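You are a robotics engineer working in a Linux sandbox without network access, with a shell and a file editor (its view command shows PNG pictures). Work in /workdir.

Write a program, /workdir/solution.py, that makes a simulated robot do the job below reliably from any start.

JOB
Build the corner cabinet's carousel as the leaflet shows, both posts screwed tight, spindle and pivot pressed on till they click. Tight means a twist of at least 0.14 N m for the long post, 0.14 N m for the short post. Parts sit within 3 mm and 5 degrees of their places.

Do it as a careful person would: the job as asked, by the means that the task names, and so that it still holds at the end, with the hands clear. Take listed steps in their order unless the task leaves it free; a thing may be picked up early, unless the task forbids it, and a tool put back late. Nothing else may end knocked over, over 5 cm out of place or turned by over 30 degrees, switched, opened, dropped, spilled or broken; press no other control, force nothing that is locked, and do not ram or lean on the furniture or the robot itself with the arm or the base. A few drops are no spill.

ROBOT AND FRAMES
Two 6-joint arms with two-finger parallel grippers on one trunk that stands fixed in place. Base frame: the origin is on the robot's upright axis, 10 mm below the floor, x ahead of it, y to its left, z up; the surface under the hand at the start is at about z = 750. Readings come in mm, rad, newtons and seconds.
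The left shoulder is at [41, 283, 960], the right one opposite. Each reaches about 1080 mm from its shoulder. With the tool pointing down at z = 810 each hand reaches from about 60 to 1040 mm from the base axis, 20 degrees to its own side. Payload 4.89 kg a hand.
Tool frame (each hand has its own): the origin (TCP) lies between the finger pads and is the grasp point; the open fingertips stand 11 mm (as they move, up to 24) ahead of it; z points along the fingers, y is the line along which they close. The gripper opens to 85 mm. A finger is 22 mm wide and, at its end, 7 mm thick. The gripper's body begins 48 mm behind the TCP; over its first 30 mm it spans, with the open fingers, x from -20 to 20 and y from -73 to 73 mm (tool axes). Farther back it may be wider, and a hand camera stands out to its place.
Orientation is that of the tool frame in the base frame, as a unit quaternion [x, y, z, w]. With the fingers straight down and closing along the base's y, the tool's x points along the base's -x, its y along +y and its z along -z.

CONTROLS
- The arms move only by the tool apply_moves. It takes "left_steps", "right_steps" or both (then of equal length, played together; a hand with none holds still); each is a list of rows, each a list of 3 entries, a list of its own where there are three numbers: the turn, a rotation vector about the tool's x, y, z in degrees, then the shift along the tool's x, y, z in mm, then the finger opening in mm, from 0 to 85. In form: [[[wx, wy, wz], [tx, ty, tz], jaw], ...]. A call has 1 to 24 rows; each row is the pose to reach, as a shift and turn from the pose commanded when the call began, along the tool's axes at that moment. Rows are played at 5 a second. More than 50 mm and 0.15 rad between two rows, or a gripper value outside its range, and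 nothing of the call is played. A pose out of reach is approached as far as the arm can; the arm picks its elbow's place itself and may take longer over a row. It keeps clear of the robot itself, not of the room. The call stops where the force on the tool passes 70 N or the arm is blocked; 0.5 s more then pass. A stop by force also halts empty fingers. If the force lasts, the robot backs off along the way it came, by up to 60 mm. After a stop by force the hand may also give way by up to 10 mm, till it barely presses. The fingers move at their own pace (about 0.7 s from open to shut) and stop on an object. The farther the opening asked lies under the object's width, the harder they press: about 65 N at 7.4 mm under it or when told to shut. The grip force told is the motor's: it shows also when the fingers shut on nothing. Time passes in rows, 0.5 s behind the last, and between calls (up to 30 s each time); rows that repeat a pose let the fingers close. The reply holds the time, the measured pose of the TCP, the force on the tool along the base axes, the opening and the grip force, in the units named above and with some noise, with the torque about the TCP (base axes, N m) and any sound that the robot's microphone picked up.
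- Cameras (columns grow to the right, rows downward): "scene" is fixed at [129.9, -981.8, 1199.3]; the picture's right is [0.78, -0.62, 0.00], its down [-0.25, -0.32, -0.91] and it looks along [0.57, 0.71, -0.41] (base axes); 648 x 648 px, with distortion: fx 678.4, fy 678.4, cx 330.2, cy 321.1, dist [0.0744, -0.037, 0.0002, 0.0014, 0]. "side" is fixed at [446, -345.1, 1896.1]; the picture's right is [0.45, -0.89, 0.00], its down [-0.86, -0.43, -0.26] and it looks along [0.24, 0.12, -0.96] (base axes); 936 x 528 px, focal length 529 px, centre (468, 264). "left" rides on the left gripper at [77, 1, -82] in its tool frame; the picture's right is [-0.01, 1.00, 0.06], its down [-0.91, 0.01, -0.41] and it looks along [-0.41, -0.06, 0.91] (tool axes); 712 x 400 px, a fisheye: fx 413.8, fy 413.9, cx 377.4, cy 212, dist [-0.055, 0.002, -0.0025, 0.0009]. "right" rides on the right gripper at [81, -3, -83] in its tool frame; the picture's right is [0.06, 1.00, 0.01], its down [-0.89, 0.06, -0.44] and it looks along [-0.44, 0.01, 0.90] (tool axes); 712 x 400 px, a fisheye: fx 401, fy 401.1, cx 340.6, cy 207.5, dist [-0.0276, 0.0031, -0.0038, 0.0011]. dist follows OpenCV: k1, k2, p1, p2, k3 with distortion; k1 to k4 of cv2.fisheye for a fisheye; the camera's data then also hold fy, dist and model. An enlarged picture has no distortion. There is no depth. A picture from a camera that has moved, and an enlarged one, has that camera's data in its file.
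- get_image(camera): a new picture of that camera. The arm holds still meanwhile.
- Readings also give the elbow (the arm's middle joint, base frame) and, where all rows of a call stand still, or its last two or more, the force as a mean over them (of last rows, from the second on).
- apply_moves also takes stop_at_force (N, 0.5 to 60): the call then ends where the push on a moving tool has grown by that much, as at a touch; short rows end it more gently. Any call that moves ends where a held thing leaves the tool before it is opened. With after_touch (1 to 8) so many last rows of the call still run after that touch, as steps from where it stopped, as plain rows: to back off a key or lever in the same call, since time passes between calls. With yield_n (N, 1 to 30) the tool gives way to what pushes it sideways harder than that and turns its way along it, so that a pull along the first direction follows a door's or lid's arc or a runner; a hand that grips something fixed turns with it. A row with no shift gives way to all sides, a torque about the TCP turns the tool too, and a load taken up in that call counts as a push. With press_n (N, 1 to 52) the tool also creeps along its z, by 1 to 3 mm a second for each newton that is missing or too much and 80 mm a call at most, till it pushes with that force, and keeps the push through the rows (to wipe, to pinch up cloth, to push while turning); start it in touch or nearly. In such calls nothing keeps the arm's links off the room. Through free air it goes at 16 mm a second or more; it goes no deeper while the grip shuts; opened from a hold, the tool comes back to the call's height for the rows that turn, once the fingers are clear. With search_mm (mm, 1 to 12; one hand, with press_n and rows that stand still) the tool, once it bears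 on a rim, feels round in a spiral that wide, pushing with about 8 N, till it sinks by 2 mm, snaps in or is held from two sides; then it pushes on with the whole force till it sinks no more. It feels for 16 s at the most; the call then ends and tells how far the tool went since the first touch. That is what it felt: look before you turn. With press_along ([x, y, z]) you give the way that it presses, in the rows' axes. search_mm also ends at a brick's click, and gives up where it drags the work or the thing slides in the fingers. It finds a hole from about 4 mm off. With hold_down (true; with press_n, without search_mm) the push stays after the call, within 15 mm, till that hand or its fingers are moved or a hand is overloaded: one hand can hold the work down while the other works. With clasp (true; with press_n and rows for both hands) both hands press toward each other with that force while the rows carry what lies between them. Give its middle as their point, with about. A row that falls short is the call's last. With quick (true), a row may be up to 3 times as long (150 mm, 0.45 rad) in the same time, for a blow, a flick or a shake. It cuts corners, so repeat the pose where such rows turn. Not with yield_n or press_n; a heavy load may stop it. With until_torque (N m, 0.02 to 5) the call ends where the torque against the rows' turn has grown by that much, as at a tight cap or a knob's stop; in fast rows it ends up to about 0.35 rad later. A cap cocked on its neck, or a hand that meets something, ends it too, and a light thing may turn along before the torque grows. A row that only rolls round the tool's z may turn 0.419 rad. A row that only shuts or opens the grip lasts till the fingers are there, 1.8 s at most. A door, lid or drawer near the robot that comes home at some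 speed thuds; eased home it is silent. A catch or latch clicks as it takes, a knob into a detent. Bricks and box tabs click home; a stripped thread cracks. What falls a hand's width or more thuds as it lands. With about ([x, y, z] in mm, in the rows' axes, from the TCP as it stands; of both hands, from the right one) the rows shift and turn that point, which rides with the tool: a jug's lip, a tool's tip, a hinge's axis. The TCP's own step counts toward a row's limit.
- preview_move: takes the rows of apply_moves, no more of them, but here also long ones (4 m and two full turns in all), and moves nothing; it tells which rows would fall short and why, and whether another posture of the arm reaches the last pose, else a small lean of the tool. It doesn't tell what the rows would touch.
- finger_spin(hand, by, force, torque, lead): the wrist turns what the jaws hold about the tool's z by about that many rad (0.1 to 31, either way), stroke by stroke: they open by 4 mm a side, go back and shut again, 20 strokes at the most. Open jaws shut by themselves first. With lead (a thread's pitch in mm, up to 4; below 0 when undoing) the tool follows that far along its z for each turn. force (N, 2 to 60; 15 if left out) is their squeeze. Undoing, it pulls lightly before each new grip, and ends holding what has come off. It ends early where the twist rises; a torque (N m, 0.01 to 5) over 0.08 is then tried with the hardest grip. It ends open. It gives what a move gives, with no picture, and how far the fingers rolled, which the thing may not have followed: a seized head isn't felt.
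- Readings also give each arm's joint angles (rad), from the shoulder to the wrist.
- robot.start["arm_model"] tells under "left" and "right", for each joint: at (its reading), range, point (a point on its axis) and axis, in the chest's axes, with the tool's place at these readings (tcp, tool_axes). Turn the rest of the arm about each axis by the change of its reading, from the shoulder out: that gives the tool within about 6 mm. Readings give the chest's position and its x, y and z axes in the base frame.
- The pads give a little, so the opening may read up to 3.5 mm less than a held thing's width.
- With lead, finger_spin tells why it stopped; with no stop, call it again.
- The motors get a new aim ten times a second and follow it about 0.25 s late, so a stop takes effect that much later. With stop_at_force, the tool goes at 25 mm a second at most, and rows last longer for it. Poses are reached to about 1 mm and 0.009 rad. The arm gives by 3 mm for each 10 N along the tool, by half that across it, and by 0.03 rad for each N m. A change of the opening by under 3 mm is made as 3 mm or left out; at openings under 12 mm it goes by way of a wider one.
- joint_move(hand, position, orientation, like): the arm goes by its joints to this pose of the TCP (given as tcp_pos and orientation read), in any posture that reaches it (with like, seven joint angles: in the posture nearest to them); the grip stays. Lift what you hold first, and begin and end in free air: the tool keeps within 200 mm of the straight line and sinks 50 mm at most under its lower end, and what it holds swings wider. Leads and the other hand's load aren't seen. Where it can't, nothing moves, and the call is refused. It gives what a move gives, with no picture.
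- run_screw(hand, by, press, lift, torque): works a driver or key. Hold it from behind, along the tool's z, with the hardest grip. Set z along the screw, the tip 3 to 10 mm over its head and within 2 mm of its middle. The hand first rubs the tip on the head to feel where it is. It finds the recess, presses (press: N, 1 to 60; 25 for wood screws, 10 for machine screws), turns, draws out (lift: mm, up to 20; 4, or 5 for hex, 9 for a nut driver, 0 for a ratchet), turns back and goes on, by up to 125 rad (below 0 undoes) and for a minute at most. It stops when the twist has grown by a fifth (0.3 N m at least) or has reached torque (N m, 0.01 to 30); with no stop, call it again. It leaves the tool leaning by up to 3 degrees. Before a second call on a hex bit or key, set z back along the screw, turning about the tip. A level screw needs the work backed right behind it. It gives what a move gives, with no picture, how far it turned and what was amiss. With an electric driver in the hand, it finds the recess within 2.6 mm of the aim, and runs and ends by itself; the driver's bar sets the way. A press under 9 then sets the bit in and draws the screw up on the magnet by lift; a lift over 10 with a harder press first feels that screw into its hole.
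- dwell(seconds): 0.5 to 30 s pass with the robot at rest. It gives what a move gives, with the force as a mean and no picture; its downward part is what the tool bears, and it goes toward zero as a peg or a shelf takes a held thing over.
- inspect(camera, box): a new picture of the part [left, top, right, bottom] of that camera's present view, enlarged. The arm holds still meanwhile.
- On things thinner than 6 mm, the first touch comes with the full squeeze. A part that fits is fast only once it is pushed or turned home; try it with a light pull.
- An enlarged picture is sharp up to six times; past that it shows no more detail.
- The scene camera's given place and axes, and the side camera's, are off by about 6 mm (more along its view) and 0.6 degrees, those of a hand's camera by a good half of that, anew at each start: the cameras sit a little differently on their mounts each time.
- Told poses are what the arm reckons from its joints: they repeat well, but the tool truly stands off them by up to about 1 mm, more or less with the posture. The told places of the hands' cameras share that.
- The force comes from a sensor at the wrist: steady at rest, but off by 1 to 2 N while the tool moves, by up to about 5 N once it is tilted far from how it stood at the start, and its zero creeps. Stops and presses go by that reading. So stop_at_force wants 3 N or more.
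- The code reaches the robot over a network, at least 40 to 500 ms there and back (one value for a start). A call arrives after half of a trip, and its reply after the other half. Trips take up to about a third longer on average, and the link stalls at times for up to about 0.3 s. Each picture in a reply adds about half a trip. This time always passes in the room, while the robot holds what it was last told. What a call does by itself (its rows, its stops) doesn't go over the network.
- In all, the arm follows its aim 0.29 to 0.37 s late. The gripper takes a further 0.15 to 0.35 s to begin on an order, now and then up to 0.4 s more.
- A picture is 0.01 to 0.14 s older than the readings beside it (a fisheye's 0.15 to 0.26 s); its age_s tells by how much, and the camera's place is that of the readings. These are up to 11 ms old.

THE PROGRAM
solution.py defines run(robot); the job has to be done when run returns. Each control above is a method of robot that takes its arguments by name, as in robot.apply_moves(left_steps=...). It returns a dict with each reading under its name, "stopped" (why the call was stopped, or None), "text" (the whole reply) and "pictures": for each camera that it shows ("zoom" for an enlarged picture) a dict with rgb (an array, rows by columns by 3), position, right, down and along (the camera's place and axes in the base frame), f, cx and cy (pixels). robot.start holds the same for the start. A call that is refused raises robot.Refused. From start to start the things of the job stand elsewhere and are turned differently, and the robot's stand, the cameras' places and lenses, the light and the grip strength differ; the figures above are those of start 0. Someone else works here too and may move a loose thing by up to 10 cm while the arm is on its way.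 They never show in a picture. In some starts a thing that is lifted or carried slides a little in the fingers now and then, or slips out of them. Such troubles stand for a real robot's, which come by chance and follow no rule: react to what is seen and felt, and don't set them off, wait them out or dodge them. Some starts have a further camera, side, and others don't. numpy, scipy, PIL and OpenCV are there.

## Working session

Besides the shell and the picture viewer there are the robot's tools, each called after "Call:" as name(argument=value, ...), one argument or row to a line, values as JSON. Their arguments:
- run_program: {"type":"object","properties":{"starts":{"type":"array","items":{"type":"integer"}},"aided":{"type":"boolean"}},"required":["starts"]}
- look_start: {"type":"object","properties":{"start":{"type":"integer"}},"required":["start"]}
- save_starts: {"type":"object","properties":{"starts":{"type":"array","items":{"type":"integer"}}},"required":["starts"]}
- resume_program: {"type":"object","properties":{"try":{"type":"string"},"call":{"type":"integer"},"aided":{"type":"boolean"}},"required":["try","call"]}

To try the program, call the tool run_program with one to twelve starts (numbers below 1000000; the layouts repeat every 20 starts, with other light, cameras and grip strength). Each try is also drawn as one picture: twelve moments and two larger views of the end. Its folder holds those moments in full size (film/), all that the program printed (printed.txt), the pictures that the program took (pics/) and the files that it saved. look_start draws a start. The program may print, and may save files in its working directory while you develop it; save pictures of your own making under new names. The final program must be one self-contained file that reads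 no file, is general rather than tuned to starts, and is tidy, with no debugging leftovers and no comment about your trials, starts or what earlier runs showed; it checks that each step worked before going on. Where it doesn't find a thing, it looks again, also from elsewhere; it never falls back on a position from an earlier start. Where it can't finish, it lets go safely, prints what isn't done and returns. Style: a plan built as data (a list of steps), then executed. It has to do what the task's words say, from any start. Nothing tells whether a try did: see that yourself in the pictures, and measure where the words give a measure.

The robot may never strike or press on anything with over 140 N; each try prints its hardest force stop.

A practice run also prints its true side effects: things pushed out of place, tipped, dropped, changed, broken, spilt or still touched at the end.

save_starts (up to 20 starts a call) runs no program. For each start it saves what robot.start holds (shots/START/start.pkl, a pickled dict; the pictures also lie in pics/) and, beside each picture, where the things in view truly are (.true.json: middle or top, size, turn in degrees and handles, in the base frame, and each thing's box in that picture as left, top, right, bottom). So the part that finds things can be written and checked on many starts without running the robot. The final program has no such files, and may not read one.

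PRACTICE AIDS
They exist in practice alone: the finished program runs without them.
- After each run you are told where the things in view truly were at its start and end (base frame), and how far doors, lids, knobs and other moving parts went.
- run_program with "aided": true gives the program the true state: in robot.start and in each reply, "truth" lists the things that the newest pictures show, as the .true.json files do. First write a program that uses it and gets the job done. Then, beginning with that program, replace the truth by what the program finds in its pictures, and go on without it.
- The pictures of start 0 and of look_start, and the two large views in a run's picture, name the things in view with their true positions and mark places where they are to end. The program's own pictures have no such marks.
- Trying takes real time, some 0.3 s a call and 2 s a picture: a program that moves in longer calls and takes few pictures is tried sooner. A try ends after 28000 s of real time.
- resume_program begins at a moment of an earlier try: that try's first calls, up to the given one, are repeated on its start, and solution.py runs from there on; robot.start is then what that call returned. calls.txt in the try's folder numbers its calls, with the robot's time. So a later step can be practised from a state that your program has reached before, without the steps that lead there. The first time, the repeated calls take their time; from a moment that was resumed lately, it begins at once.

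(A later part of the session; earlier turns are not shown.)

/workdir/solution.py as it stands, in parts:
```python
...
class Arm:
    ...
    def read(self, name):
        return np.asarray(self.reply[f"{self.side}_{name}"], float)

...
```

Call:
run_program(
  starts=[152,153,154,155,156,157,158,159,160,161,163,164],
)

```text
start 152: the program ran to its end; ended at 1783 s after 715 calls; force stops 0; side effects: none; picture: runs/030_start152/film.png
truly, at the start (base frame, mm): carousel base middle [538.0, -29.0, 766.0], turned -122.0 degrees; thrust bearing middle [736.0, 311.0, 769.0], turned 6.0 degrees; carousel shelf middle [472.0, 260.0, 763.0], turned -93.0 degrees; shelf divider middle [805.0, 131.0, 773.0], turned -169.0 degrees; shelf divider middle [798.0, 166.0, 773.0], turned -169.0 degrees; shelf divider middle [791.0, 201.0, 773.0], turned -169.0 degrees; shelf divider middle [784.0, 236.0, 773.0], turned -169.0 degrees; lock ring middle [808.0, 315.0, 770.0], turned -159.0 degrees; spacer sleeve middle [693.0, 216.0, 791.0], turned 8.0 degrees; thrust bearing middle [868.0, -273.0, 769.0], turned 79.0 degrees; carousel shelf middle [594.0, -377.0, 763.0], turned -76.0 degrees; shelf divider middle [819.0, -92.0, 773.0], turned -152.0 degrees; shelf divider middle [836.0, -124.0, 773.0], turned -152.0 degrees; shelf divider middle [852.0, -156.0, 773.0], turned -152.0 degrees; shelf divider middle [869.0, -187.0, 773.0], turned -152.0 degrees; lock ring middle [934.0, -233.0, 770.0], turned 98.0 degrees
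truly, at the end (base frame, mm): carousel base middle [538.0, -29.0, 766.0], turned -122.0 degrees; thrust bearing middle [537.0, -28.0, 779.0], turned -26.0 degrees; carousel shelf middle [538.0, -29.0, 802.0], turned -122.0 degrees; shelf divider middle [474.0, 12.0, 963.0], turned 148.0 degrees; shelf divider middle [578.0, 35.0, 963.0], turned -122.0 degrees; shelf divider middle [474.0, 10.0, 812.0], turned 148.0 degrees; shelf divider middle [578.0, 36.0, 812.0], turned 58.0 degrees; lock ring middle [537.0, -29.0, 827.0], turned -162.0 degrees; spacer sleeve middle [537.0, -29.0, 879.0], turned -9.0 degrees; thrust bearing middle [538.0, -29.0, 931.0], turned 106.0 degrees; carousel shelf middle [538.0, -28.0, 954.0], turned -32.0 degrees; shelf divider middle [604.0, -69.0, 812.0], turned -31.0 degrees; shelf divider middle [498.0, -94.0, 812.0], turned -121.0 degrees; shelf divider middle [602.0, -68.0, 963.0], turned 148.0 degrees; shelf divider middle [497.0, -92.0, 963.0], turned -122.0 degrees; lock ring middle [538.0, -28.0, 978.0], turned 125.0 degrees
The bearing has slipped out of the fingers.
The spindle has slipped out of the fingers.
The carousel is built.

start 153: the program ran to its end; ended at 1705 s after 711 calls; force stops 0; side effects: none; picture: runs/030_start153/film.png
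truly, at the start (base frame, mm): carousel base middle [505.0, -271.0, 770.0], turned 177.0 degrees; thrust bearing middle [810.0, -24.0, 774.0], turned 92.0 degrees; carousel shelf middle [579.0, 75.0, 767.0], turned -96.0 degrees; shelf divider middle [802.0, -230.0, 778.0], turned 162.0 degrees; shelf divider middle [814.0, -192.0, 778.0], turned 162.0 degrees; shelf divider middle [826.0, -155.0, 778.0], turned 162.0 degrees; shelf divider middle [838.0, -117.0, 778.0], turned 162.0 degrees; lock ring middle [891.0, -48.0, 775.0], turned 118.0 degrees; spacer sleeve middle [857.0, 77.0, 802.0], turned 113.0 degrees; thrust bearing middle [711.0, -585.0, 774.0], turned -160.0 degrees; carousel shelf middle [465.0, -699.0, 767.0], turned -168.0 degrees; shelf divider middle [760.0, -413.0, 778.0], turned 177.0 degrees; shelf divider middle [758.0, -452.0, 778.0], turned -3.0 degrees; shelf divider middle [756.0, -492.0, 778.0], turned 177.0 degrees; shelf divider middle [754.0, -531.0, 778.0], turned 177.0 degrees; lock ring middle [806.0, -598.0, 775.0], turned 40.0 degrees
truly, at the end (base frame, mm): carousel base middle [505.0, -271.0, 770.0], turned 176.0 degrees; thrust bearing middle [504.0, -271.0, 953.0], turned 29.0 degrees; carousel shelf middle [505.0, -271.0, 979.0], turned -93.0 degrees; shelf divider middle [509.0, -188.0, 989.0], turned -93.0 degrees; shelf divider middle [420.0, -267.0, 989.0], turned 177.0 degrees; shelf divider middle [589.0, -275.0, 989.0], turned 177.0 degrees; shelf divider middle [501.0, -354.0, 989.0], turned 87.0 degrees; lock ring middle [505.0, -271.0, 1006.0], turned 99.0 degrees; spacer sleeve middle [505.0, -271.0, 896.0], turned 80.0 degrees; thrust bearing middle [506.0, -271.0, 785.0], turned -178.0 degrees;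 carousel shelf middle [505.0, -271.0, 811.0], turned -94.0 degrees; shelf divider middle [589.0, -276.0, 821.0], turned 176.0 degrees; shelf divider middle [511.0, -188.0, 821.0], turned -94.0 degrees; shelf divider middle [422.0, -265.0, 821.0], turned 176.0 degrees; shelf divider middle [500.0, -356.0, 821.0], turned -94.0 degrees; lock ring middle [504.0, -271.0, 838.0], turned 37.0 degrees
Looking for the lock ring again.
The carousel is built.

start 154: the program ran to its end; ended at 1631 s after 691 calls; force stops 0; side effects: none; picture: runs/030_start154/film.png
truly, at the start (base frame, mm): carousel base middle [522.0, 6.0, 765.0], turned -145.0 degrees; thrust bearing middle [693.0, 349.0, 769.0], turned -167.0 degrees; carousel shelf middle [450.0, 302.0, 762.0], turned -60.0 degrees; shelf divider middle [792.0, 164.0, 774.0], turned -166.0 degrees; shelf divider middle [783.0, 203.0, 774.0], turned -166.0 degrees; shelf divider middle [774.0, 242.0, 774.0], turned -166.0 degrees; shelf divider middle [764.0, 280.0, 774.0], turned -166.0 degrees; lock ring middle [789.0, 386.0, 770.0], turned 101.0 degrees; spacer sleeve middle [678.0, 457.0, 798.0], turned -12.0 degrees; thrust bearing middle [850.0, -173.0, 769.0], turned 150.0 degrees; carousel shelf middle [628.0, -318.0, 762.0], turned -74.0 degrees; shelf divider middle [845.0, -3.0, 774.0], turned -167.0 degrees; shelf divider middle [854.0, -41.0, 774.0], turned -167.0 degrees; shelf divider middle [863.0, -80.0, 774.0], turned -167.0 degrees; shelf divider middle [872.0, -119.0, 774.0], turned -167.0 degrees; lock ring middle [936.0, -174.0, 770.0], turned -74.0 degrees
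truly, at the end (base frame, mm): carousel base middle [522.0, 6.0, 765.0], turned -145.0 degrees; thrust bearing middle [523.0, 5.0, 780.0], turned -164.0 degrees; carousel shelf middle [522.0, 6.0, 806.0], turned -145.0 degrees; shelf divider middle [592.0, 54.0, 986.0], turned -145.0 degrees; shelf divider middle [474.0, 74.0, 986.0], turned 125.0 degrees; shelf divider middle [590.0, 54.0, 816.0], turned 36.0 degrees; shelf divider middle [473.0, 75.0, 816.0], turned 125.0 degrees; lock ring middle [522.0, 6.0, 833.0], turned 45.0 degrees; spacer sleeve middle [522.0, 6.0, 892.0], turned -52.0 degrees; thrust bearing middle [523.0, 6.0, 949.0], turned 168.0 degrees; carousel shelf middle [522.0, 5.0, 975.0], turned -55.0 degrees; shelf divider middle [571.0, -64.0, 986.0], turned 125.0 degrees; shelf divider middle [453.0, -43.0, 986.0], turned -145.0 degrees; shelf divider middle [571.0, -63.0, 816.0], turned -55.0 degrees; shelf divider middle [453.0, -42.0, 816.0], turned -145.0 degrees; lock ring middle [522.0, 6.0, 1002.0], turned -83.0 degrees
Looking for the bearing again.
The carousel is built.

start 155: the program ran to its end; ended at 1564 s after 653 calls; force stops 0; side effects: none; picture: runs/030_start155/film.png
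truly, at the start (base frame, mm): carousel base middle [473.0, -206.0, 766.0], turned -73.0 degrees; thrust bearing middle [738.0, 78.0, 771.0], turned 73.0 degrees; carousel shelf middle [515.0, 204.0, 763.0], turned -103.0 degrees; shelf divider middle [725.0, -120.0, 775.0], turned 158.0 degrees; shelf divider middle [740.0, -83.0, 775.0], turned 158.0 degrees; shelf divider middle [755.0, -47.0, 775.0], turned 159.0 degrees; shelf divider middle [770.0, -10.0, 775.0], turned 158.0 degrees; lock ring middle [831.0, 59.0, 772.0], turned -18.0 degrees; spacer sleeve middle [802.0, 183.0, 799.0], turned -61.0 degrees; thrust bearing middle [611.0, -488.0, 771.0], turned -8.0 degrees; carousel shelf middle [353.0, -517.0, 763.0], turned -96.0 degrees; shelf divider middle [696.0, -308.0, 775.0], turned 174.0 degrees; shelf divider middle [692.0, -347.0, 775.0], turned 174.0 degrees; shelf divider middle [688.0, -386.0, 775.0], turned 174.0 degrees; shelf divider middle [683.0, -426.0, 775.0], turned 174.0 degrees; lock ring middle [726.0, -506.0, 772.0], turned 57.0 degrees
truly, at the end (base frame, mm): carousel base middle [474.0, -205.0, 766.0], turned -77.0 degrees; thrust bearing middle [474.0, -205.0, 950.0], turned 45.0 degrees; carousel shelf middle [474.0, -206.0, 976.0], turned -165.0 degrees; shelf divider middle [452.0, -125.0, 986.0], turned -75.0 degrees; shelf divider middle [555.0, -183.0, 986.0], turned -165.0 degrees; shelf divider middle [393.0, -228.0, 986.0], turned -165.0 degrees; shelf divider middle [497.0, -288.0, 986.0], turned 105.0 degrees; lock ring middle [474.0, -205.0, 1003.0], turned -46.0 degrees; spacer sleeve middle [474.0, -206.0, 892.0], turned -89.0 degrees; thrust bearing middle [475.0, -205.0, 781.0], turned 8.0 degrees; carousel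 shelf middle [474.0, -205.0, 807.0], turned 17.0 degrees; shelf divider middle [498.0, -285.0, 817.0], turned -73.0 degrees; shelf divider middle [393.0, -229.0, 817.0], turned -163.0 degrees; shelf divider middle [555.0, -181.0, 817.0], turned -163.0 degrees; shelf divider middle [449.0, -123.0, 817.0], turned 107.0 degrees; lock ring middle [473.0, -206.0, 834.0], turned 43.0 degrees
The carousel is built.

start 156: the program ran to its end; ended at 1784 s after 689 calls; force stops 0; side effects: none; picture: runs/030_start156/film.png
truly, at the start (base frame, mm): carousel base middle [418.0, -96.0, 759.0], turned 79.0 degrees; thrust bearing middle [627.0, 188.0, 763.0], turned 109.0 degrees; carousel shelf middle [431.0, 187.0, 756.0], turned -11.0 degrees; shelf divider middle [695.0, -6.0, 767.0], turned -177.0 degrees; shelf divider middle [693.0, 33.0, 767.0], turned -177.0 degrees; shelf divider middle [691.0, 71.0, 767.0], turned -177.0 degrees; shelf divider middle [689.0, 110.0, 767.0], turned -177.0 degrees; lock ring middle [724.0, 204.0, 764.0], turned -17.0 degrees; spacer sleeve middle [637.0, 293.0, 790.0], turned -47.0 degrees; thrust bearing middle [673.0, -366.0, 763.0], turned -103.0 degrees; carousel shelf middle [434.0, -529.0, 756.0], turned -48.0 degrees; shelf divider middle [712.0, -203.0, 767.0], turned -178.0 degrees; shelf divider middle [713.0, -241.0, 767.0], turned -178.0 degrees; shelf divider middle [715.0, -279.0, 767.0], turned -178.0 degrees; shelf divider middle [716.0, -318.0, 767.0], turned -178.0 degrees; lock ring middle [772.0, -378.0, 764.0], turned 162.0 degrees
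truly, at the end (base frame, mm): carousel base middle [418.0, -96.0, 759.0], turned 78.0 degrees; thrust bearing middle [419.0, -96.0, 773.0], turned 82.0 degrees; carousel shelf middle [419.0, -96.0, 798.0], turned -102.0 degrees; shelf divider middle [403.0, -176.0, 972.0], turned -101.0 degrees; shelf divider middle [433.0, -17.0, 972.0], turned 79.0 degrees; shelf divider middle [339.0, -80.0, 808.0], turned 168.0 degrees; shelf divider middle [435.0, -17.0, 808.0], turned 79.0 degrees; lock ring middle [418.0, -95.0, 988.0], turned -43.0 degrees; spacer sleeve middle [419.0, -96.0, 881.0], turned -89.0 degrees; thrust bearing middle [418.0, -97.0, 937.0], turned -68.0 degrees; carousel shelf middle [418.0, -96.0, 962.0], turned 79.0 degrees; shelf divider middle [498.0, -111.0, 972.0], turned 169.0 degrees; shelf divider middle [338.0, -82.0, 972.0], turned 169.0 degrees; shelf divider middle [402.0, -177.0, 808.0], turned -102.0 degrees; shelf divider middle [500.0, -113.0, 808.0], turned -11.0 degrees; lock ring middle [418.0, -96.0, 824.0], turned 147.0 degrees
Looking for the lock ring again.
The carousel is built.

start 157: the program ran to its end; ended at 1466 s after 649 calls; force stops 0; side effects: none; picture: runs/030_start157/film.png
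truly, at the start (base frame, mm): carousel base middle [662.0, -82.0, 753.0], turned -82.0 degrees; thrust bearing middle [821.0, 257.0, 757.0], turned -143.0 degrees; carousel shelf middle [545.0, 235.0, 750.0], turned 34.0 degrees; shelf divider middle [831.0, 101.0, 761.0], turned 173.0 degrees; shelf divider middle [836.0, 137.0, 761.0], turned 173.0 degrees; shelf divider middle [840.0, 173.0, 761.0], turned 173.0 degrees; shelf divider middle [845.0, 210.0, 761.0], turned 173.0 degrees; lock ring middle [897.0, 274.0, 758.0], turned -10.0 degrees; spacer sleeve middle [829.0, 390.0, 783.0], turned 176.0 degrees; thrust bearing middle [898.0, -313.0, 757.0], turned 20.0 degrees; carousel shelf middle [715.0, -383.0, 750.0], turned -63.0 degrees; shelf divider middle [890.0, -130.0, 761.0], turned -161.0 degrees; shelf divider middle [901.0, -164.0, 761.0], turned -161.0 degrees; shelf divider middle [913.0, -199.0, 761.0], turned -161.0 degrees; shelf divider middle [924.0, -234.0, 761.0], turned -161.0 degrees; lock ring middle [968.0, -275.0, 758.0], turned -87.0 degrees
truly, at the end (base frame, mm): carousel base middle [662.0, -81.0, 753.0], turned -83.0 degrees; thrust bearing middle [661.0, -81.0, 766.0], turned -125.0 degrees; carousel shelf middle [661.0, -81.0, 790.0], turned 8.0 degrees; shelf divider middle [739.0, -68.0, 956.0], turned -171.0 degrees; shelf divider middle [649.0, -3.0, 956.0], turned 99.0 degrees; shelf divider middle [739.0, -70.0, 800.0], turned 8.0 degrees; shelf divider middle [650.0, -4.0, 800.0], turned 98.0 degrees; lock ring middle [662.0, -81.0, 971.0], turned -49.0 degrees; spacer sleeve middle [662.0, -81.0, 869.0], turned 140.0 degrees; thrust bearing middle [662.0, -81.0, 922.0], turned 44.0 degrees; carousel shelf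 middle [662.0, -81.0, 946.0], turned 9.0 degrees; shelf divider middle [584.0, -91.0, 800.0], turned -172.0 degrees; shelf divider middle [672.0, -157.0, 800.0], turned -82.0 degrees; shelf divider middle [584.0, -93.0, 956.0], turned -171.0 degrees; shelf divider middle [674.0, -158.0, 956.0], turned -81.0 degrees; lock ring middle [662.0, -82.0, 815.0], turned -5.0 degrees
The carousel is built.

start 158: the program ran to its end; ended at 1512 s after 652 calls; force stops 0; side effects: none; picture: runs/030_start158/film.png
truly, at the start (base frame, mm): carousel base middle [444.0, 61.0, 768.0], turned -70.0 degrees; thrust bearing middle [641.0, 386.0, 772.0], turned 98.0 degrees; carousel shelf middle [396.0, 348.0, 765.0], turned -101.0 degrees; shelf divider middle [687.0, 187.0, 776.0], turned -180.0 degrees; shelf divider middle [687.0, 224.0, 776.0], turned -180.0 degrees; shelf divider middle [687.0, 260.0, 776.0], turned -180.0 degrees; shelf divider middle [686.0, 297.0, 776.0], turned -180.0 degrees; lock ring middle [730.0, 367.0, 773.0], turned 11.0 degrees; spacer sleeve middle [647.0, 474.0, 798.0], turned -7.0 degrees; thrust bearing middle [758.0, -184.0, 772.0], turned 129.0 degrees; carousel shelf middle [529.0, -249.0, 765.0], turned -78.0 degrees; shelf divider middle [777.0, -7.0, 776.0], turned -170.0 degrees; shelf divider middle [783.0, -43.0, 776.0], turned -170.0 degrees; shelf divider middle [789.0, -79.0, 776.0], turned -170.0 degrees; shelf divider middle [795.0, -116.0, 776.0], turned -170.0 degrees; lock ring middle [847.0, -163.0, 773.0], turned 131.0 degrees
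truly, at the end (base frame, mm): carousel base middle [444.0, 61.0, 768.0], turned -70.0 degrees; thrust bearing middle [444.0, 60.0, 782.0], turned 59.0 degrees; carousel shelf middle [444.0, 61.0, 806.0], turned 110.0 degrees; shelf divider middle [517.0, 89.0, 971.0], turned -159.0 degrees; shelf divider middle [417.0, 134.0, 971.0], turned 110.0 degrees; shelf divider middle [518.0, 89.0, 815.0], turned 20.0 degrees; shelf divider middle [417.0, 134.0, 815.0], turned 110.0 degrees; lock ring middle [444.0, 60.0, 831.0], turned -28.0 degrees; spacer sleeve middle [445.0, 61.0, 885.0], turned -61.0 degrees; thrust bearing middle [444.0, 61.0, 938.0], turned 150.0 degrees; carousel shelf middle [445.0, 61.0, 962.0], turned 21.0 degrees; shelf divider middle [472.0, -11.0, 971.0], turned -70.0 degrees; shelf divider middle [372.0, 34.0, 971.0], turned -159.0 degrees; shelf divider middle [472.0, -12.0, 815.0], turned -70.0 degrees; shelf divider middle [372.0, 34.0, 815.0], turned -159.0 degrees; lock ring middle [445.0, 60.0, 987.0], turned -178.0 degrees
The carousel is built.

start 159: the program ran to its end; ended at 1848 s after 651 calls; force stops 0; side effects: none; picture: runs/030_start159/film.png
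truly, at the start (base frame, mm): carousel base middle [442.0, -254.0, 758.0], turned -83.0 degrees; thrust bearing middle [764.0, -36.0, 762.0], turned 155.0 degrees; carousel shelf middle [580.0, 79.0, 755.0], turned 167.0 degrees; shelf divider middle [764.0, -196.0, 766.0], turned 167.0 degrees; shelf divider middle [773.0, -159.0, 766.0], turned 167.0 degrees; shelf divider middle [781.0, -122.0, 766.0], turned 167.0 degrees; shelf divider middle [790.0, -85.0, 766.0], turned 167.0 degrees; lock ring middle [854.0, -7.0, 763.0], turned 149.0 degrees; spacer sleeve middle [792.0, 102.0, 789.0], turned -75.0 degrees; thrust bearing middle [679.0, -622.0, 762.0], turned -119.0 degrees; carousel shelf middle [455.0, -584.0, 755.0], turned 75.0 degrees; shelf divider middle [695.0, -414.0, 766.0], turned -171.0 degrees; shelf divider middle [701.0, -452.0, 766.0], turned -171.0 degrees; shelf divider middle [707.0, -489.0, 766.0], turned -171.0 degrees; shelf divider middle [712.0, -526.0, 766.0], turned -171.0 degrees; lock ring middle [762.0, -598.0, 763.0], turned 123.0 degrees
truly, at the end (base frame, mm): carousel base middle [442.0, -254.0, 758.0], turned -84.0 degrees; thrust bearing middle [442.0, -253.0, 933.0], turned -169.0 degrees; carousel shelf middle [442.0, -253.0, 958.0], turned -173.0 degrees; shelf divider middle [433.0, -173.0, 968.0], turned -83.0 degrees; shelf divider middle [521.0, -244.0, 968.0], turned -173.0 degrees; shelf divider middle [362.0, -262.0, 968.0], turned -174.0 degrees; shelf divider middle [451.0, -333.0, 968.0], turned 97.0 degrees; lock ring middle [442.0, -254.0, 984.0], turned 96.0 degrees; spacer sleeve middle [442.0, -254.0, 878.0], turned -113.0 degrees; thrust bearing middle [443.0, -254.0, 772.0], turned -128.0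 degrees; carousel shelf middle [442.0, -254.0, 797.0], turned 7.0 degrees; shelf divider middle [432.0, -176.0, 807.0], turned 97.0 degrees; shelf divider middle [522.0, -244.0, 807.0], turned -173.0 degrees; shelf divider middle [362.0, -264.0, 807.0], turned -173.0 degrees; shelf divider middle [452.0, -336.0, 807.0], turned -83.0 degrees; lock ring middle [441.0, -254.0, 823.0], turned 159.0 degrees
The carousel is built.

start 160: the program ran to its end; ended at 1635 s after 669 calls; force stops 0; side effects: none; picture: runs/030_start160/film.png
truly, at the start (base frame, mm): carousel base middle [647.0, -164.0, 771.0], turned 101.0 degrees; thrust bearing middle [809.0, 144.0, 775.0], turned 42.0 degrees; carousel shelf middle [611.0, 96.0, 769.0], turned -79.0 degrees; shelf divider middle [825.0, -18.0, 779.0], turned 171.0 degrees; shelf divider middle [831.0, 16.0, 779.0], turned 171.0 degrees; shelf divider middle [836.0, 51.0, 779.0], turned 171.0 degrees; shelf divider middle [841.0, 86.0, 779.0], turned 171.0 degrees; lock ring middle [878.0, 135.0, 776.0], turned 173.0 degrees; spacer sleeve middle [831.0, 262.0, 800.0], turned 54.0 degrees; thrust bearing middle [839.0, -430.0, 775.0], turned 7.0 degrees; carousel shelf middle [626.0, -502.0, 769.0], turned -17.0 degrees; shelf divider middle [851.0, -251.0, 779.0], turned -168.0 degrees; shelf divider middle [858.0, -285.0, 779.0], turned -168.0 degrees; shelf divider middle [866.0, -320.0, 779.0], turned -168.0 degrees; shelf divider middle [873.0, -355.0, 779.0], turned -168.0 degrees; lock ring middle [909.0, -399.0, 776.0], turned 111.0 degrees
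truly, at the end (base frame, mm): carousel base middle [647.0, -163.0, 771.0], turned 101.0 degrees; thrust bearing middle [647.0, -164.0, 784.0], turned 23.0 degrees; carousel shelf middle [647.0, -164.0, 808.0], turned -79.0 degrees; shelf divider middle [662.0, -237.0, 968.0], turned 101.0 degrees; shelf divider middle [633.0, -89.0, 968.0], turned 101.0 degrees; shelf divider middle [723.0, -150.0, 817.0], turned 11.0 degrees; shelf divider middle [633.0, -90.0, 817.0], turned 101.0 degrees; lock ring middle [647.0, -163.0, 983.0], turned 154.0 degrees; spacer sleeve middle [647.0, -163.0, 884.0], turned 20.0 degrees; thrust bearing middle [646.0, -163.0, 935.0], turned 32.0 degrees; carousel shelf middle [647.0, -164.0, 958.0], turned 101.0 degrees; shelf divider middle [574.0, -178.0, 817.0], turned -169.0 degrees; shelf divider middle [662.0, -238.0, 817.0], turned -79.0 degrees; shelf divider middle [723.0, -149.0, 968.0], turned -169.0 degrees; shelf divider middle [574.0, -178.0, 968.0], turned -169.0 degrees; lock ring middle [647.0, -163.0, 832.0], turned -148.0 degrees
The carousel is built.

start 161: the program ran to its end; ended at 1628 s after 683 calls; force stops 0; side effects: none; picture: runs/030_start161/film.png
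truly, at the start (base frame, mm): carousel base middle [578.0, -119.0, 755.0], turned -56.0 degrees; thrust bearing middle [794.0, 215.0, 759.0], turned -138.0 degrees; carousel shelf middle [531.0, 188.0, 752.0], turned 85.0 degrees; shelf divider middle [854.0, 55.0, 762.0], turned -172.0 degrees; shelf divider middle [849.0, 92.0, 762.0], turned -172.0 degrees; shelf divider middle [843.0, 129.0, 762.0], turned -172.0 degrees; shelf divider middle [838.0, 166.0, 762.0], turned -172.0 degrees; lock ring middle [886.0, 219.0, 760.0], turned -110.0 degrees; spacer sleeve middle [717.0, 198.0, 781.0], turned -104.0 degrees; thrust bearing middle [898.0, -301.0, 759.0], turned 179.0 degrees; carousel shelf middle [645.0, -399.0, 752.0], turned -62.0 degrees; shelf divider middle [900.0, -126.0, 762.0], turned -170.0 degrees; shelf divider middle [907.0, -163.0, 762.0], turned -170.0 degrees; shelf divider middle [914.0, -199.0, 762.0], turned -170.0 degrees; shelf divider middle [920.0, -236.0, 762.0], turned -170.0 degrees; lock ring middle [982.0, -290.0, 760.0], turned -3.0 degrees
truly, at the end (base frame, mm): carousel base middle [578.0, -118.0, 755.0], turned -56.0 degrees; thrust bearing middle [579.0, -117.0, 768.0], turned -74.0 degrees; carousel shelf middle [579.0, -118.0, 793.0], turned 124.0 degrees; shelf divider middle [646.0, -72.0, 962.0], turned -146.0 degrees; shelf divider middle [534.0, -52.0, 962.0], turned 124.0 degrees; shelf divider middle [645.0, -73.0, 803.0], turned 34.0 degrees; shelf divider middle [535.0, -53.0, 803.0], turned 124.0 degrees; lock ring middle [578.0, -118.0, 978.0], turned -136.0 degrees; spacer sleeve middle [579.0, -118.0, 873.0], turned -130.0 degrees; thrust bearing middle [579.0, -117.0, 928.0], turned -162.0 degrees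; carousel shelf middle [579.0, -117.0, 952.0], turned -56.0 degrees; shelf divider middle [624.0, -182.0, 962.0], turned 124.0 degrees; shelf divider middle [513.0, -163.0, 962.0], turned -146.0 degrees; shelf divider middle [624.0, -186.0, 803.0], turned -56.0 degrees; shelf divider middle [512.0, -164.0, 803.0], turned -146.0 degrees; lock ring middle [578.0, -117.0, 818.0], turned 1.0 degrees
The carousel is built.

start 163: the program ran to its end; ended at 1890 s after 741 calls; force stops 0; side effects: none; picture: runs/030_start163/film.png
truly, at the start (base frame, mm): carousel base middle [616.0, -167.0, 760.0], turned -56.0 degrees; thrust bearing middle [737.0, 173.0, 764.0], turned -80.0 degrees; carousel shelf middle [482.0, 159.0, 757.0], turned -94.0 degrees; shelf divider middle [773.0, -14.0, 768.0], turned 177.0 degrees; shelf divider middle [775.0, 23.0, 768.0], turned 177.0 degrees; shelf divider middle [777.0, 60.0, 768.0], turned 177.0 degrees; shelf divider middle [779.0, 97.0, 768.0], turned 177.0 degrees; lock ring middle [812.0, 146.0, 765.0], turned -47.0 degrees; spacer sleeve middle [750.0, 278.0, 790.0], turned 0.0 degrees; thrust bearing middle [879.0, -384.0, 764.0], turned 10.0 degrees; carousel shelf middle [619.0, -529.0, 757.0], turned -50.0 degrees; shelf divider middle [822.0, -231.0, 768.0], turned -149.0 degrees; shelf divider middle [841.0, -263.0, 768.0], turned -149.0 degrees; shelf divider middle [860.0, -294.0, 768.0], turned -149.0 degrees; shelf divider middle [879.0, -326.0, 768.0], turned -149.0 degrees; lock ring middle [947.0, -382.0, 765.0], turned -93.0 degrees
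truly, at the end (base frame, mm): carousel base middle [616.0, -166.0, 760.0], turned -57.0 degrees; thrust bearing middle [617.0, -166.0, 774.0], turned -107.0 degrees; carousel shelf middle [616.0, -167.0, 798.0], turned -57.0 degrees; shelf divider middle [551.0, -211.0, 965.0], turned -145.0 degrees; shelf divider middle [571.0, -102.0, 965.0], turned 125.0 degrees; shelf divider middle [681.0, -124.0, 808.0], turned 33.0 degrees; shelf divider middle [572.0, -100.0, 808.0], turned 123.0 degrees; lock ring middle [616.0, -166.0, 981.0], turned -58.0 degrees; spacer sleeve middle [616.0, -166.0, 877.0], turned -41.0 degrees; thrust bearing middle [616.0, -166.0, 931.0], turned -32.0 degrees; carousel shelf middle [616.0, -167.0, 955.0], turned -55.0 degrees; shelf divider middle [550.0, -209.0, 808.0], turned -146.0 degrees; shelf divider middle [659.0, -232.0, 808.0], turned -57.0 degrees; shelf divider middle [681.0, -121.0, 965.0], turned -145.0 degrees; shelf divider middle [661.0, -231.0, 965.0], turned 125.0 degrees; lock ring middle [617.0, -167.0, 823.0], turned -71.0 degrees
The shelf has slipped out of the fingers.
Looking for the bearing again.
The divider has slipped out of the fingers.
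The carousel is built.

start 164: the program ran to its end; ended at 1558 s after 682 calls; force stops 0; side effects: none; picture: runs/030_start164/film.png
truly, at the start (base frame, mm): carousel base middle [572.0, -64.0, 764.0], turned 177.0 degrees; thrust bearing middle [797.0, 184.0, 768.0], turned 77.0 degrees; carousel shelf middle [561.0, 268.0, 761.0], turned -171.0 degrees; shelf divider middle [798.0, -6.0, 772.0], turned 170.0 degrees; shelf divider middle [805.0, 29.0, 772.0], turned 170.0 degrees; shelf divider middle [811.0, 64.0, 772.0], turned 170.0 degrees; shelf divider middle [818.0, 99.0, 772.0], turned 170.0 degrees; lock ring middle [864.0, 172.0, 769.0], turned 7.0 degrees; spacer sleeve middle [812.0, 276.0, 793.0], turned 129.0 degrees; thrust bearing middle [727.0, -399.0, 768.0], turned 72.0 degrees; carousel shelf middle [508.0, -395.0, 761.0], turned -142.0 degrees; shelf divider middle [794.0, -225.0, 772.0], turned 175.0 degrees; shelf divider middle [791.0, -260.0, 772.0], turned 175.0 degrees; shelf divider middle [787.0, -296.0, 772.0], turned 175.0 degrees; shelf divider middle [784.0, -331.0, 772.0], turned 175.0 degrees; lock ring middle [805.0, -404.0, 769.0], turned 116.0 degrees
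truly, at the end (base frame, mm): carousel base middle [573.0, -62.0, 764.0], turned 176.0 degrees; thrust bearing middle [572.0, -62.0, 929.0], turned 59.0 degrees; carousel shelf middle [573.0, -63.0, 952.0], turned 177.0 degrees; shelf divider middle [569.0, -139.0, 962.0], turned -93.0 degrees; shelf divider middle [577.0, 12.0, 962.0], turned 87.0 degrees; shelf divider middle [498.0, -59.0, 810.0], turned 177.0 degrees; shelf divider middle [577.0, 13.0, 810.0], turned 87.0 degrees; lock ring middle [573.0, -62.0, 977.0], turned -30.0 degrees; spacer sleeve middle [573.0, -62.0, 877.0], turned 101.0 degrees; thrust bearing middle [573.0, -62.0, 777.0], turned 114.0 degrees; carousel shelf middle [573.0, -62.0, 801.0], turned -3.0 degrees; shelf divider middle [648.0, -67.0, 962.0], turned 177.0 degrees; shelf divider middle [497.0, -59.0, 962.0], turned 177.0 degrees; shelf divider middle [570.0, -138.0, 810.0], turned -92.0 degrees; shelf divider middle [650.0, -65.0, 810.0], turned -3.0 degrees; lock ring middle [573.0, -62.0, 825.0], turned 129.0 degrees
The carousel is built.
```

```bash
cd /workdir; cat src_030/*.py | diff -q - solution.py && echo "solution.py == src_030"; diff -rq src src_030; wc -l solution.py; python3 - <<'EOF'
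import cv2,glob,os,numpy as np
ends,close=[],[]
for d in sorted(glob.glob('runs/030_start*')):
    im=cv2.imread(d+'/film.png')[600:1000,120:520].copy()
    cv2.putText(im,d[-3:],(5,390),0,0.8,(0,255,255),2); ends.append(im)
    f=sorted(glob.glob(d+'/pics/*_zoom.png'),key=lambda f:int(os.path.basename(f).split('_')[0]))[-1]
    im=cv2.resize(cv2.imread(f),(400,400),interpolation=cv2.INTER_AREA)
    cv2.putText(im,d[-3:],(5,390),0,0.8,(0,255,255),2); close.append(im)
for name,ims in (('a',ends),('b',close)):
    cv2.imwrite(f'pics/{name}.png',np.vstack([np.hstack(ims[i:i+4]) for i in (0,4,8)]))
EOF
```

```text
solution.py == src_030
2103 solution.py
```

View /workdir/pics/a.png

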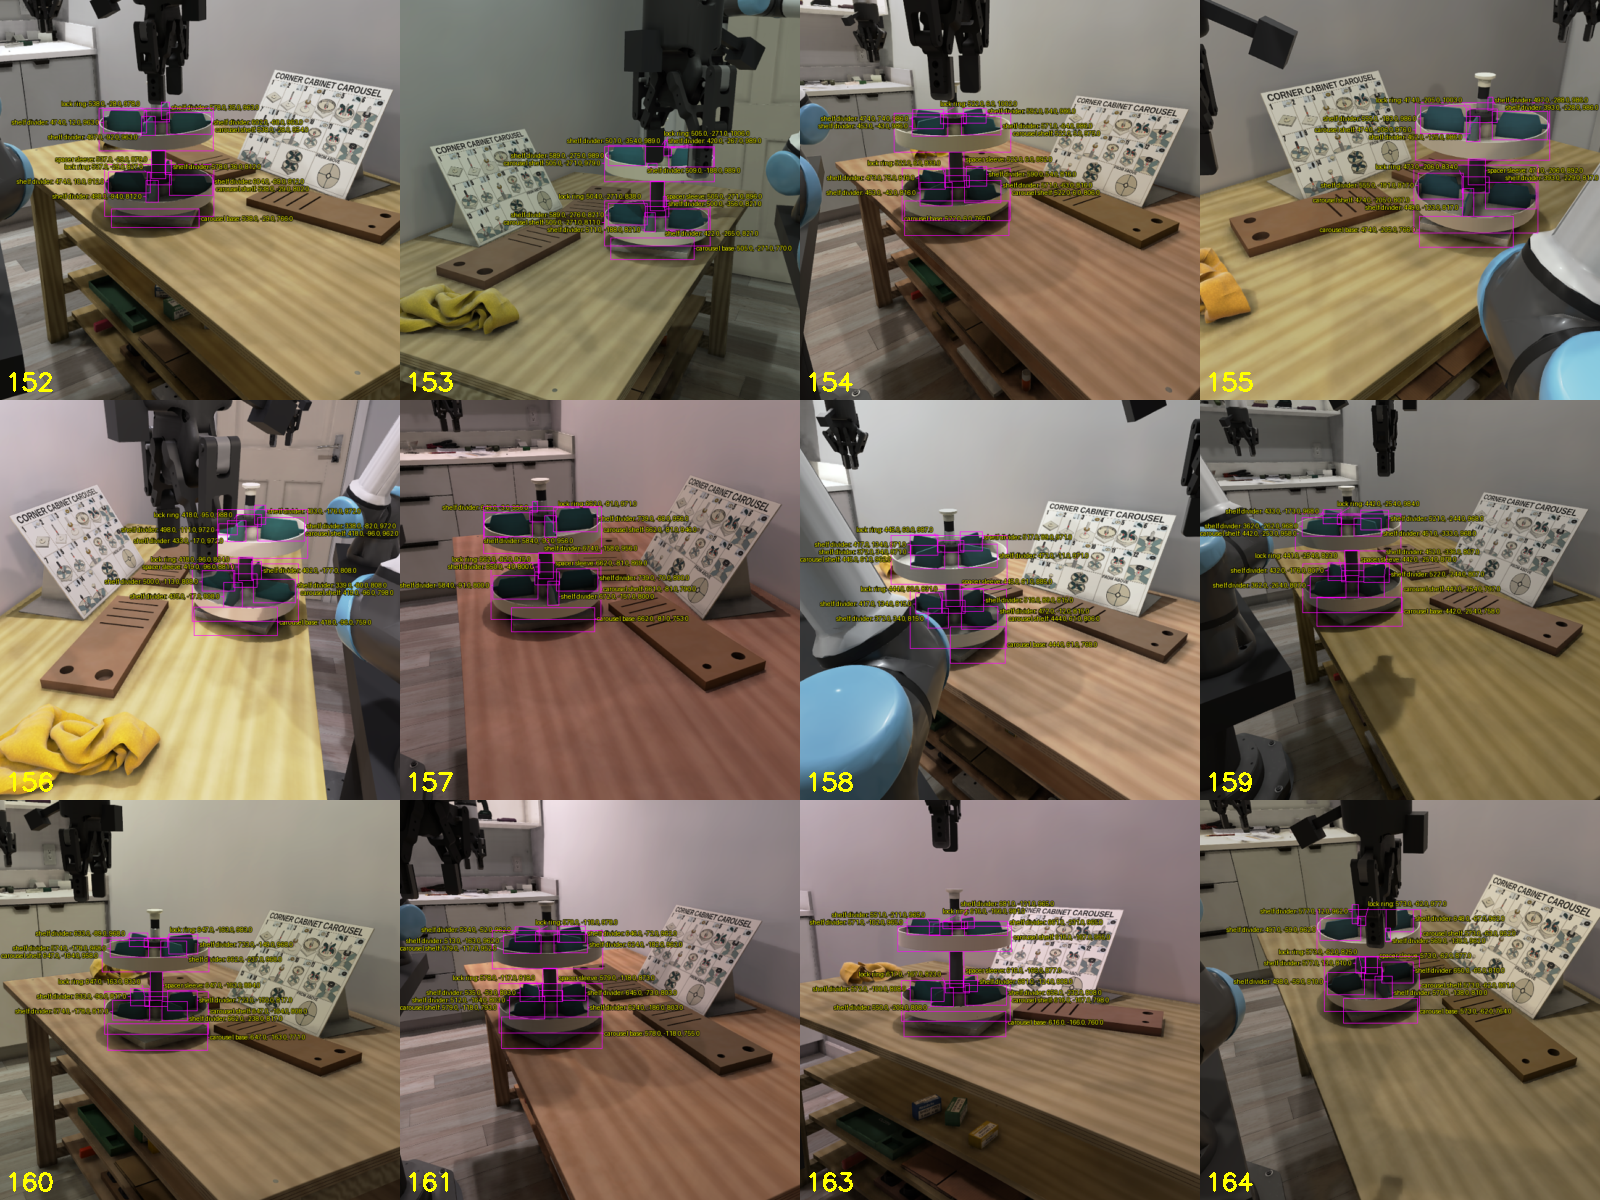

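View /workdir/pics/b.png

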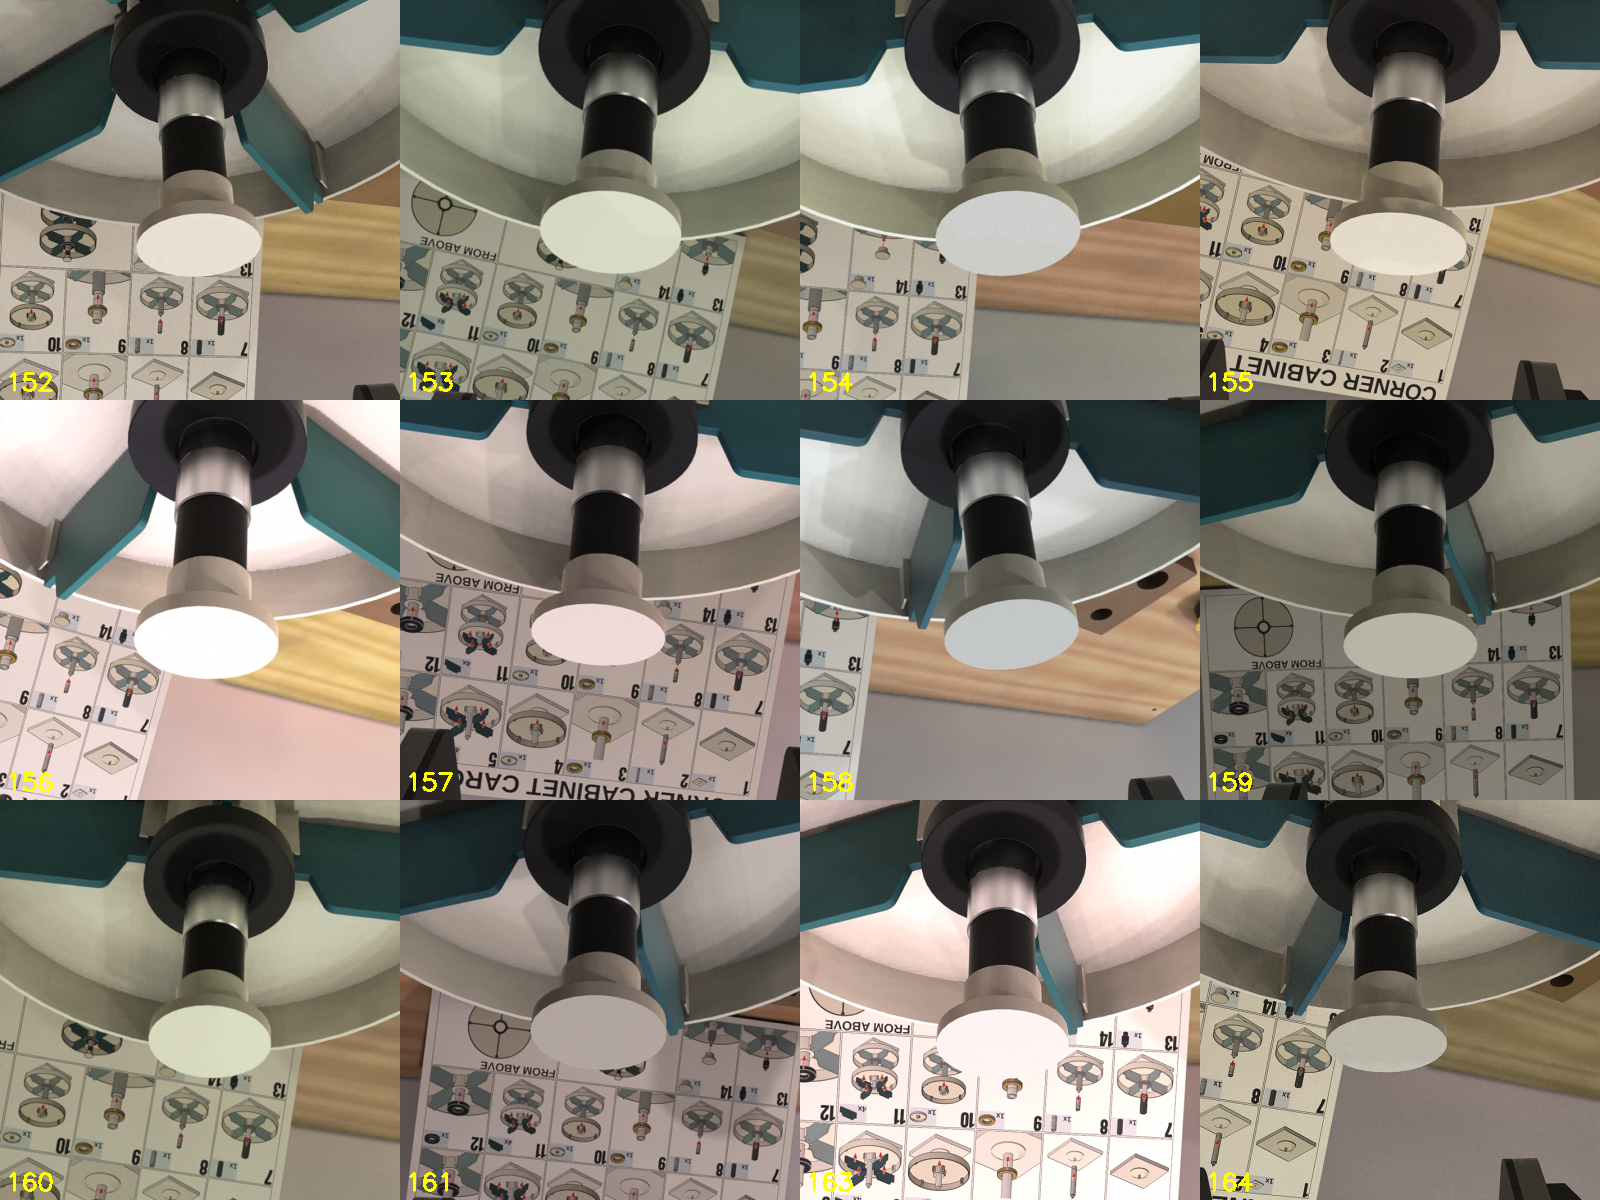

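```bash
cd /workdir && wc -l solution.py && python3 -c "import ast;ast.parse(open('solution.py').read());print('parses')" && grep -nE "truth|open\(|pickle|imwrite|\.save\(" solution.py | head; ls -d *030* */*030* 2>/dev/null | head; md5sum solution.py; find . -path '*030*' -name '*.py' | head -20 | xargs -r md5sum
```

```text
2103 solution.py
parses
runs/030_start152
runs/030_start153
runs/030_start154
runs/030_start155
runs/030_start156
runs/030_start157
runs/030_start158
runs/030_start159
runs/030_start160
runs/030_start161
ec9015f7f7d9febb888690c74b467a90  solution.py
95f1f411a218688b56bb90f6c75eadd1  ./src_030/g_steps.py
f798a8cbb2d3d1fdf3310007879154c5  ./src_030/b_vision.py
a7454a24755ab62f567b9aedd23199a8  ./src_030/c_arm.py
728a4820f06cc3196215f241a1cc0b19  ./src_030/a_shapes.py
be83be7e006a8eef4629af723b98ef5a  ./src_030/d_bench.py
dab2aa18d257390b42e6f9be550f350b  ./src_030/e_survey.py
aadcc5ab3bd1c8014d197209ea6e339b  ./src_030/f_grasps.py
ec9015f7f7d9febb888690c74b467a90  ./runs/030_start156/solution.py
ec9015f7f7d9febb888690c74b467a90  ./runs/030_start160/solution.py
ec9015f7f7d9febb888690c74b467a90  ./runs/030_start158/solution.py
ec9015f7f7d9febb888690c74b467a90  ./runs/030_start157/solution.py
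ec9015f7f7d9febb888690c74b467a90  ./runs/030_start161/solution.py
ec9015f7f7d9febb888690c74b467a90  ./runs/030_start153/solution.py
ec9015f7f7d9febb888690c74b467a90  ./runs/030_start164/solution.py
ec9015f7f7d9febb888690c74b467a90  ./runs/030_start154/solution.py
ec9015f7f7d9febb888690c74b467a90  ./runs/030_start159/solution.py
ec9015f7f7d9febb888690c74b467a90  ./runs/030_start152/solution.py
ec9015f7f7d9febb888690c74b467a90  ./runs/030_start155/solution.py
ec9015f7f7d9febb888690c74b467a90  ./runs/030_start163/solution.py
```

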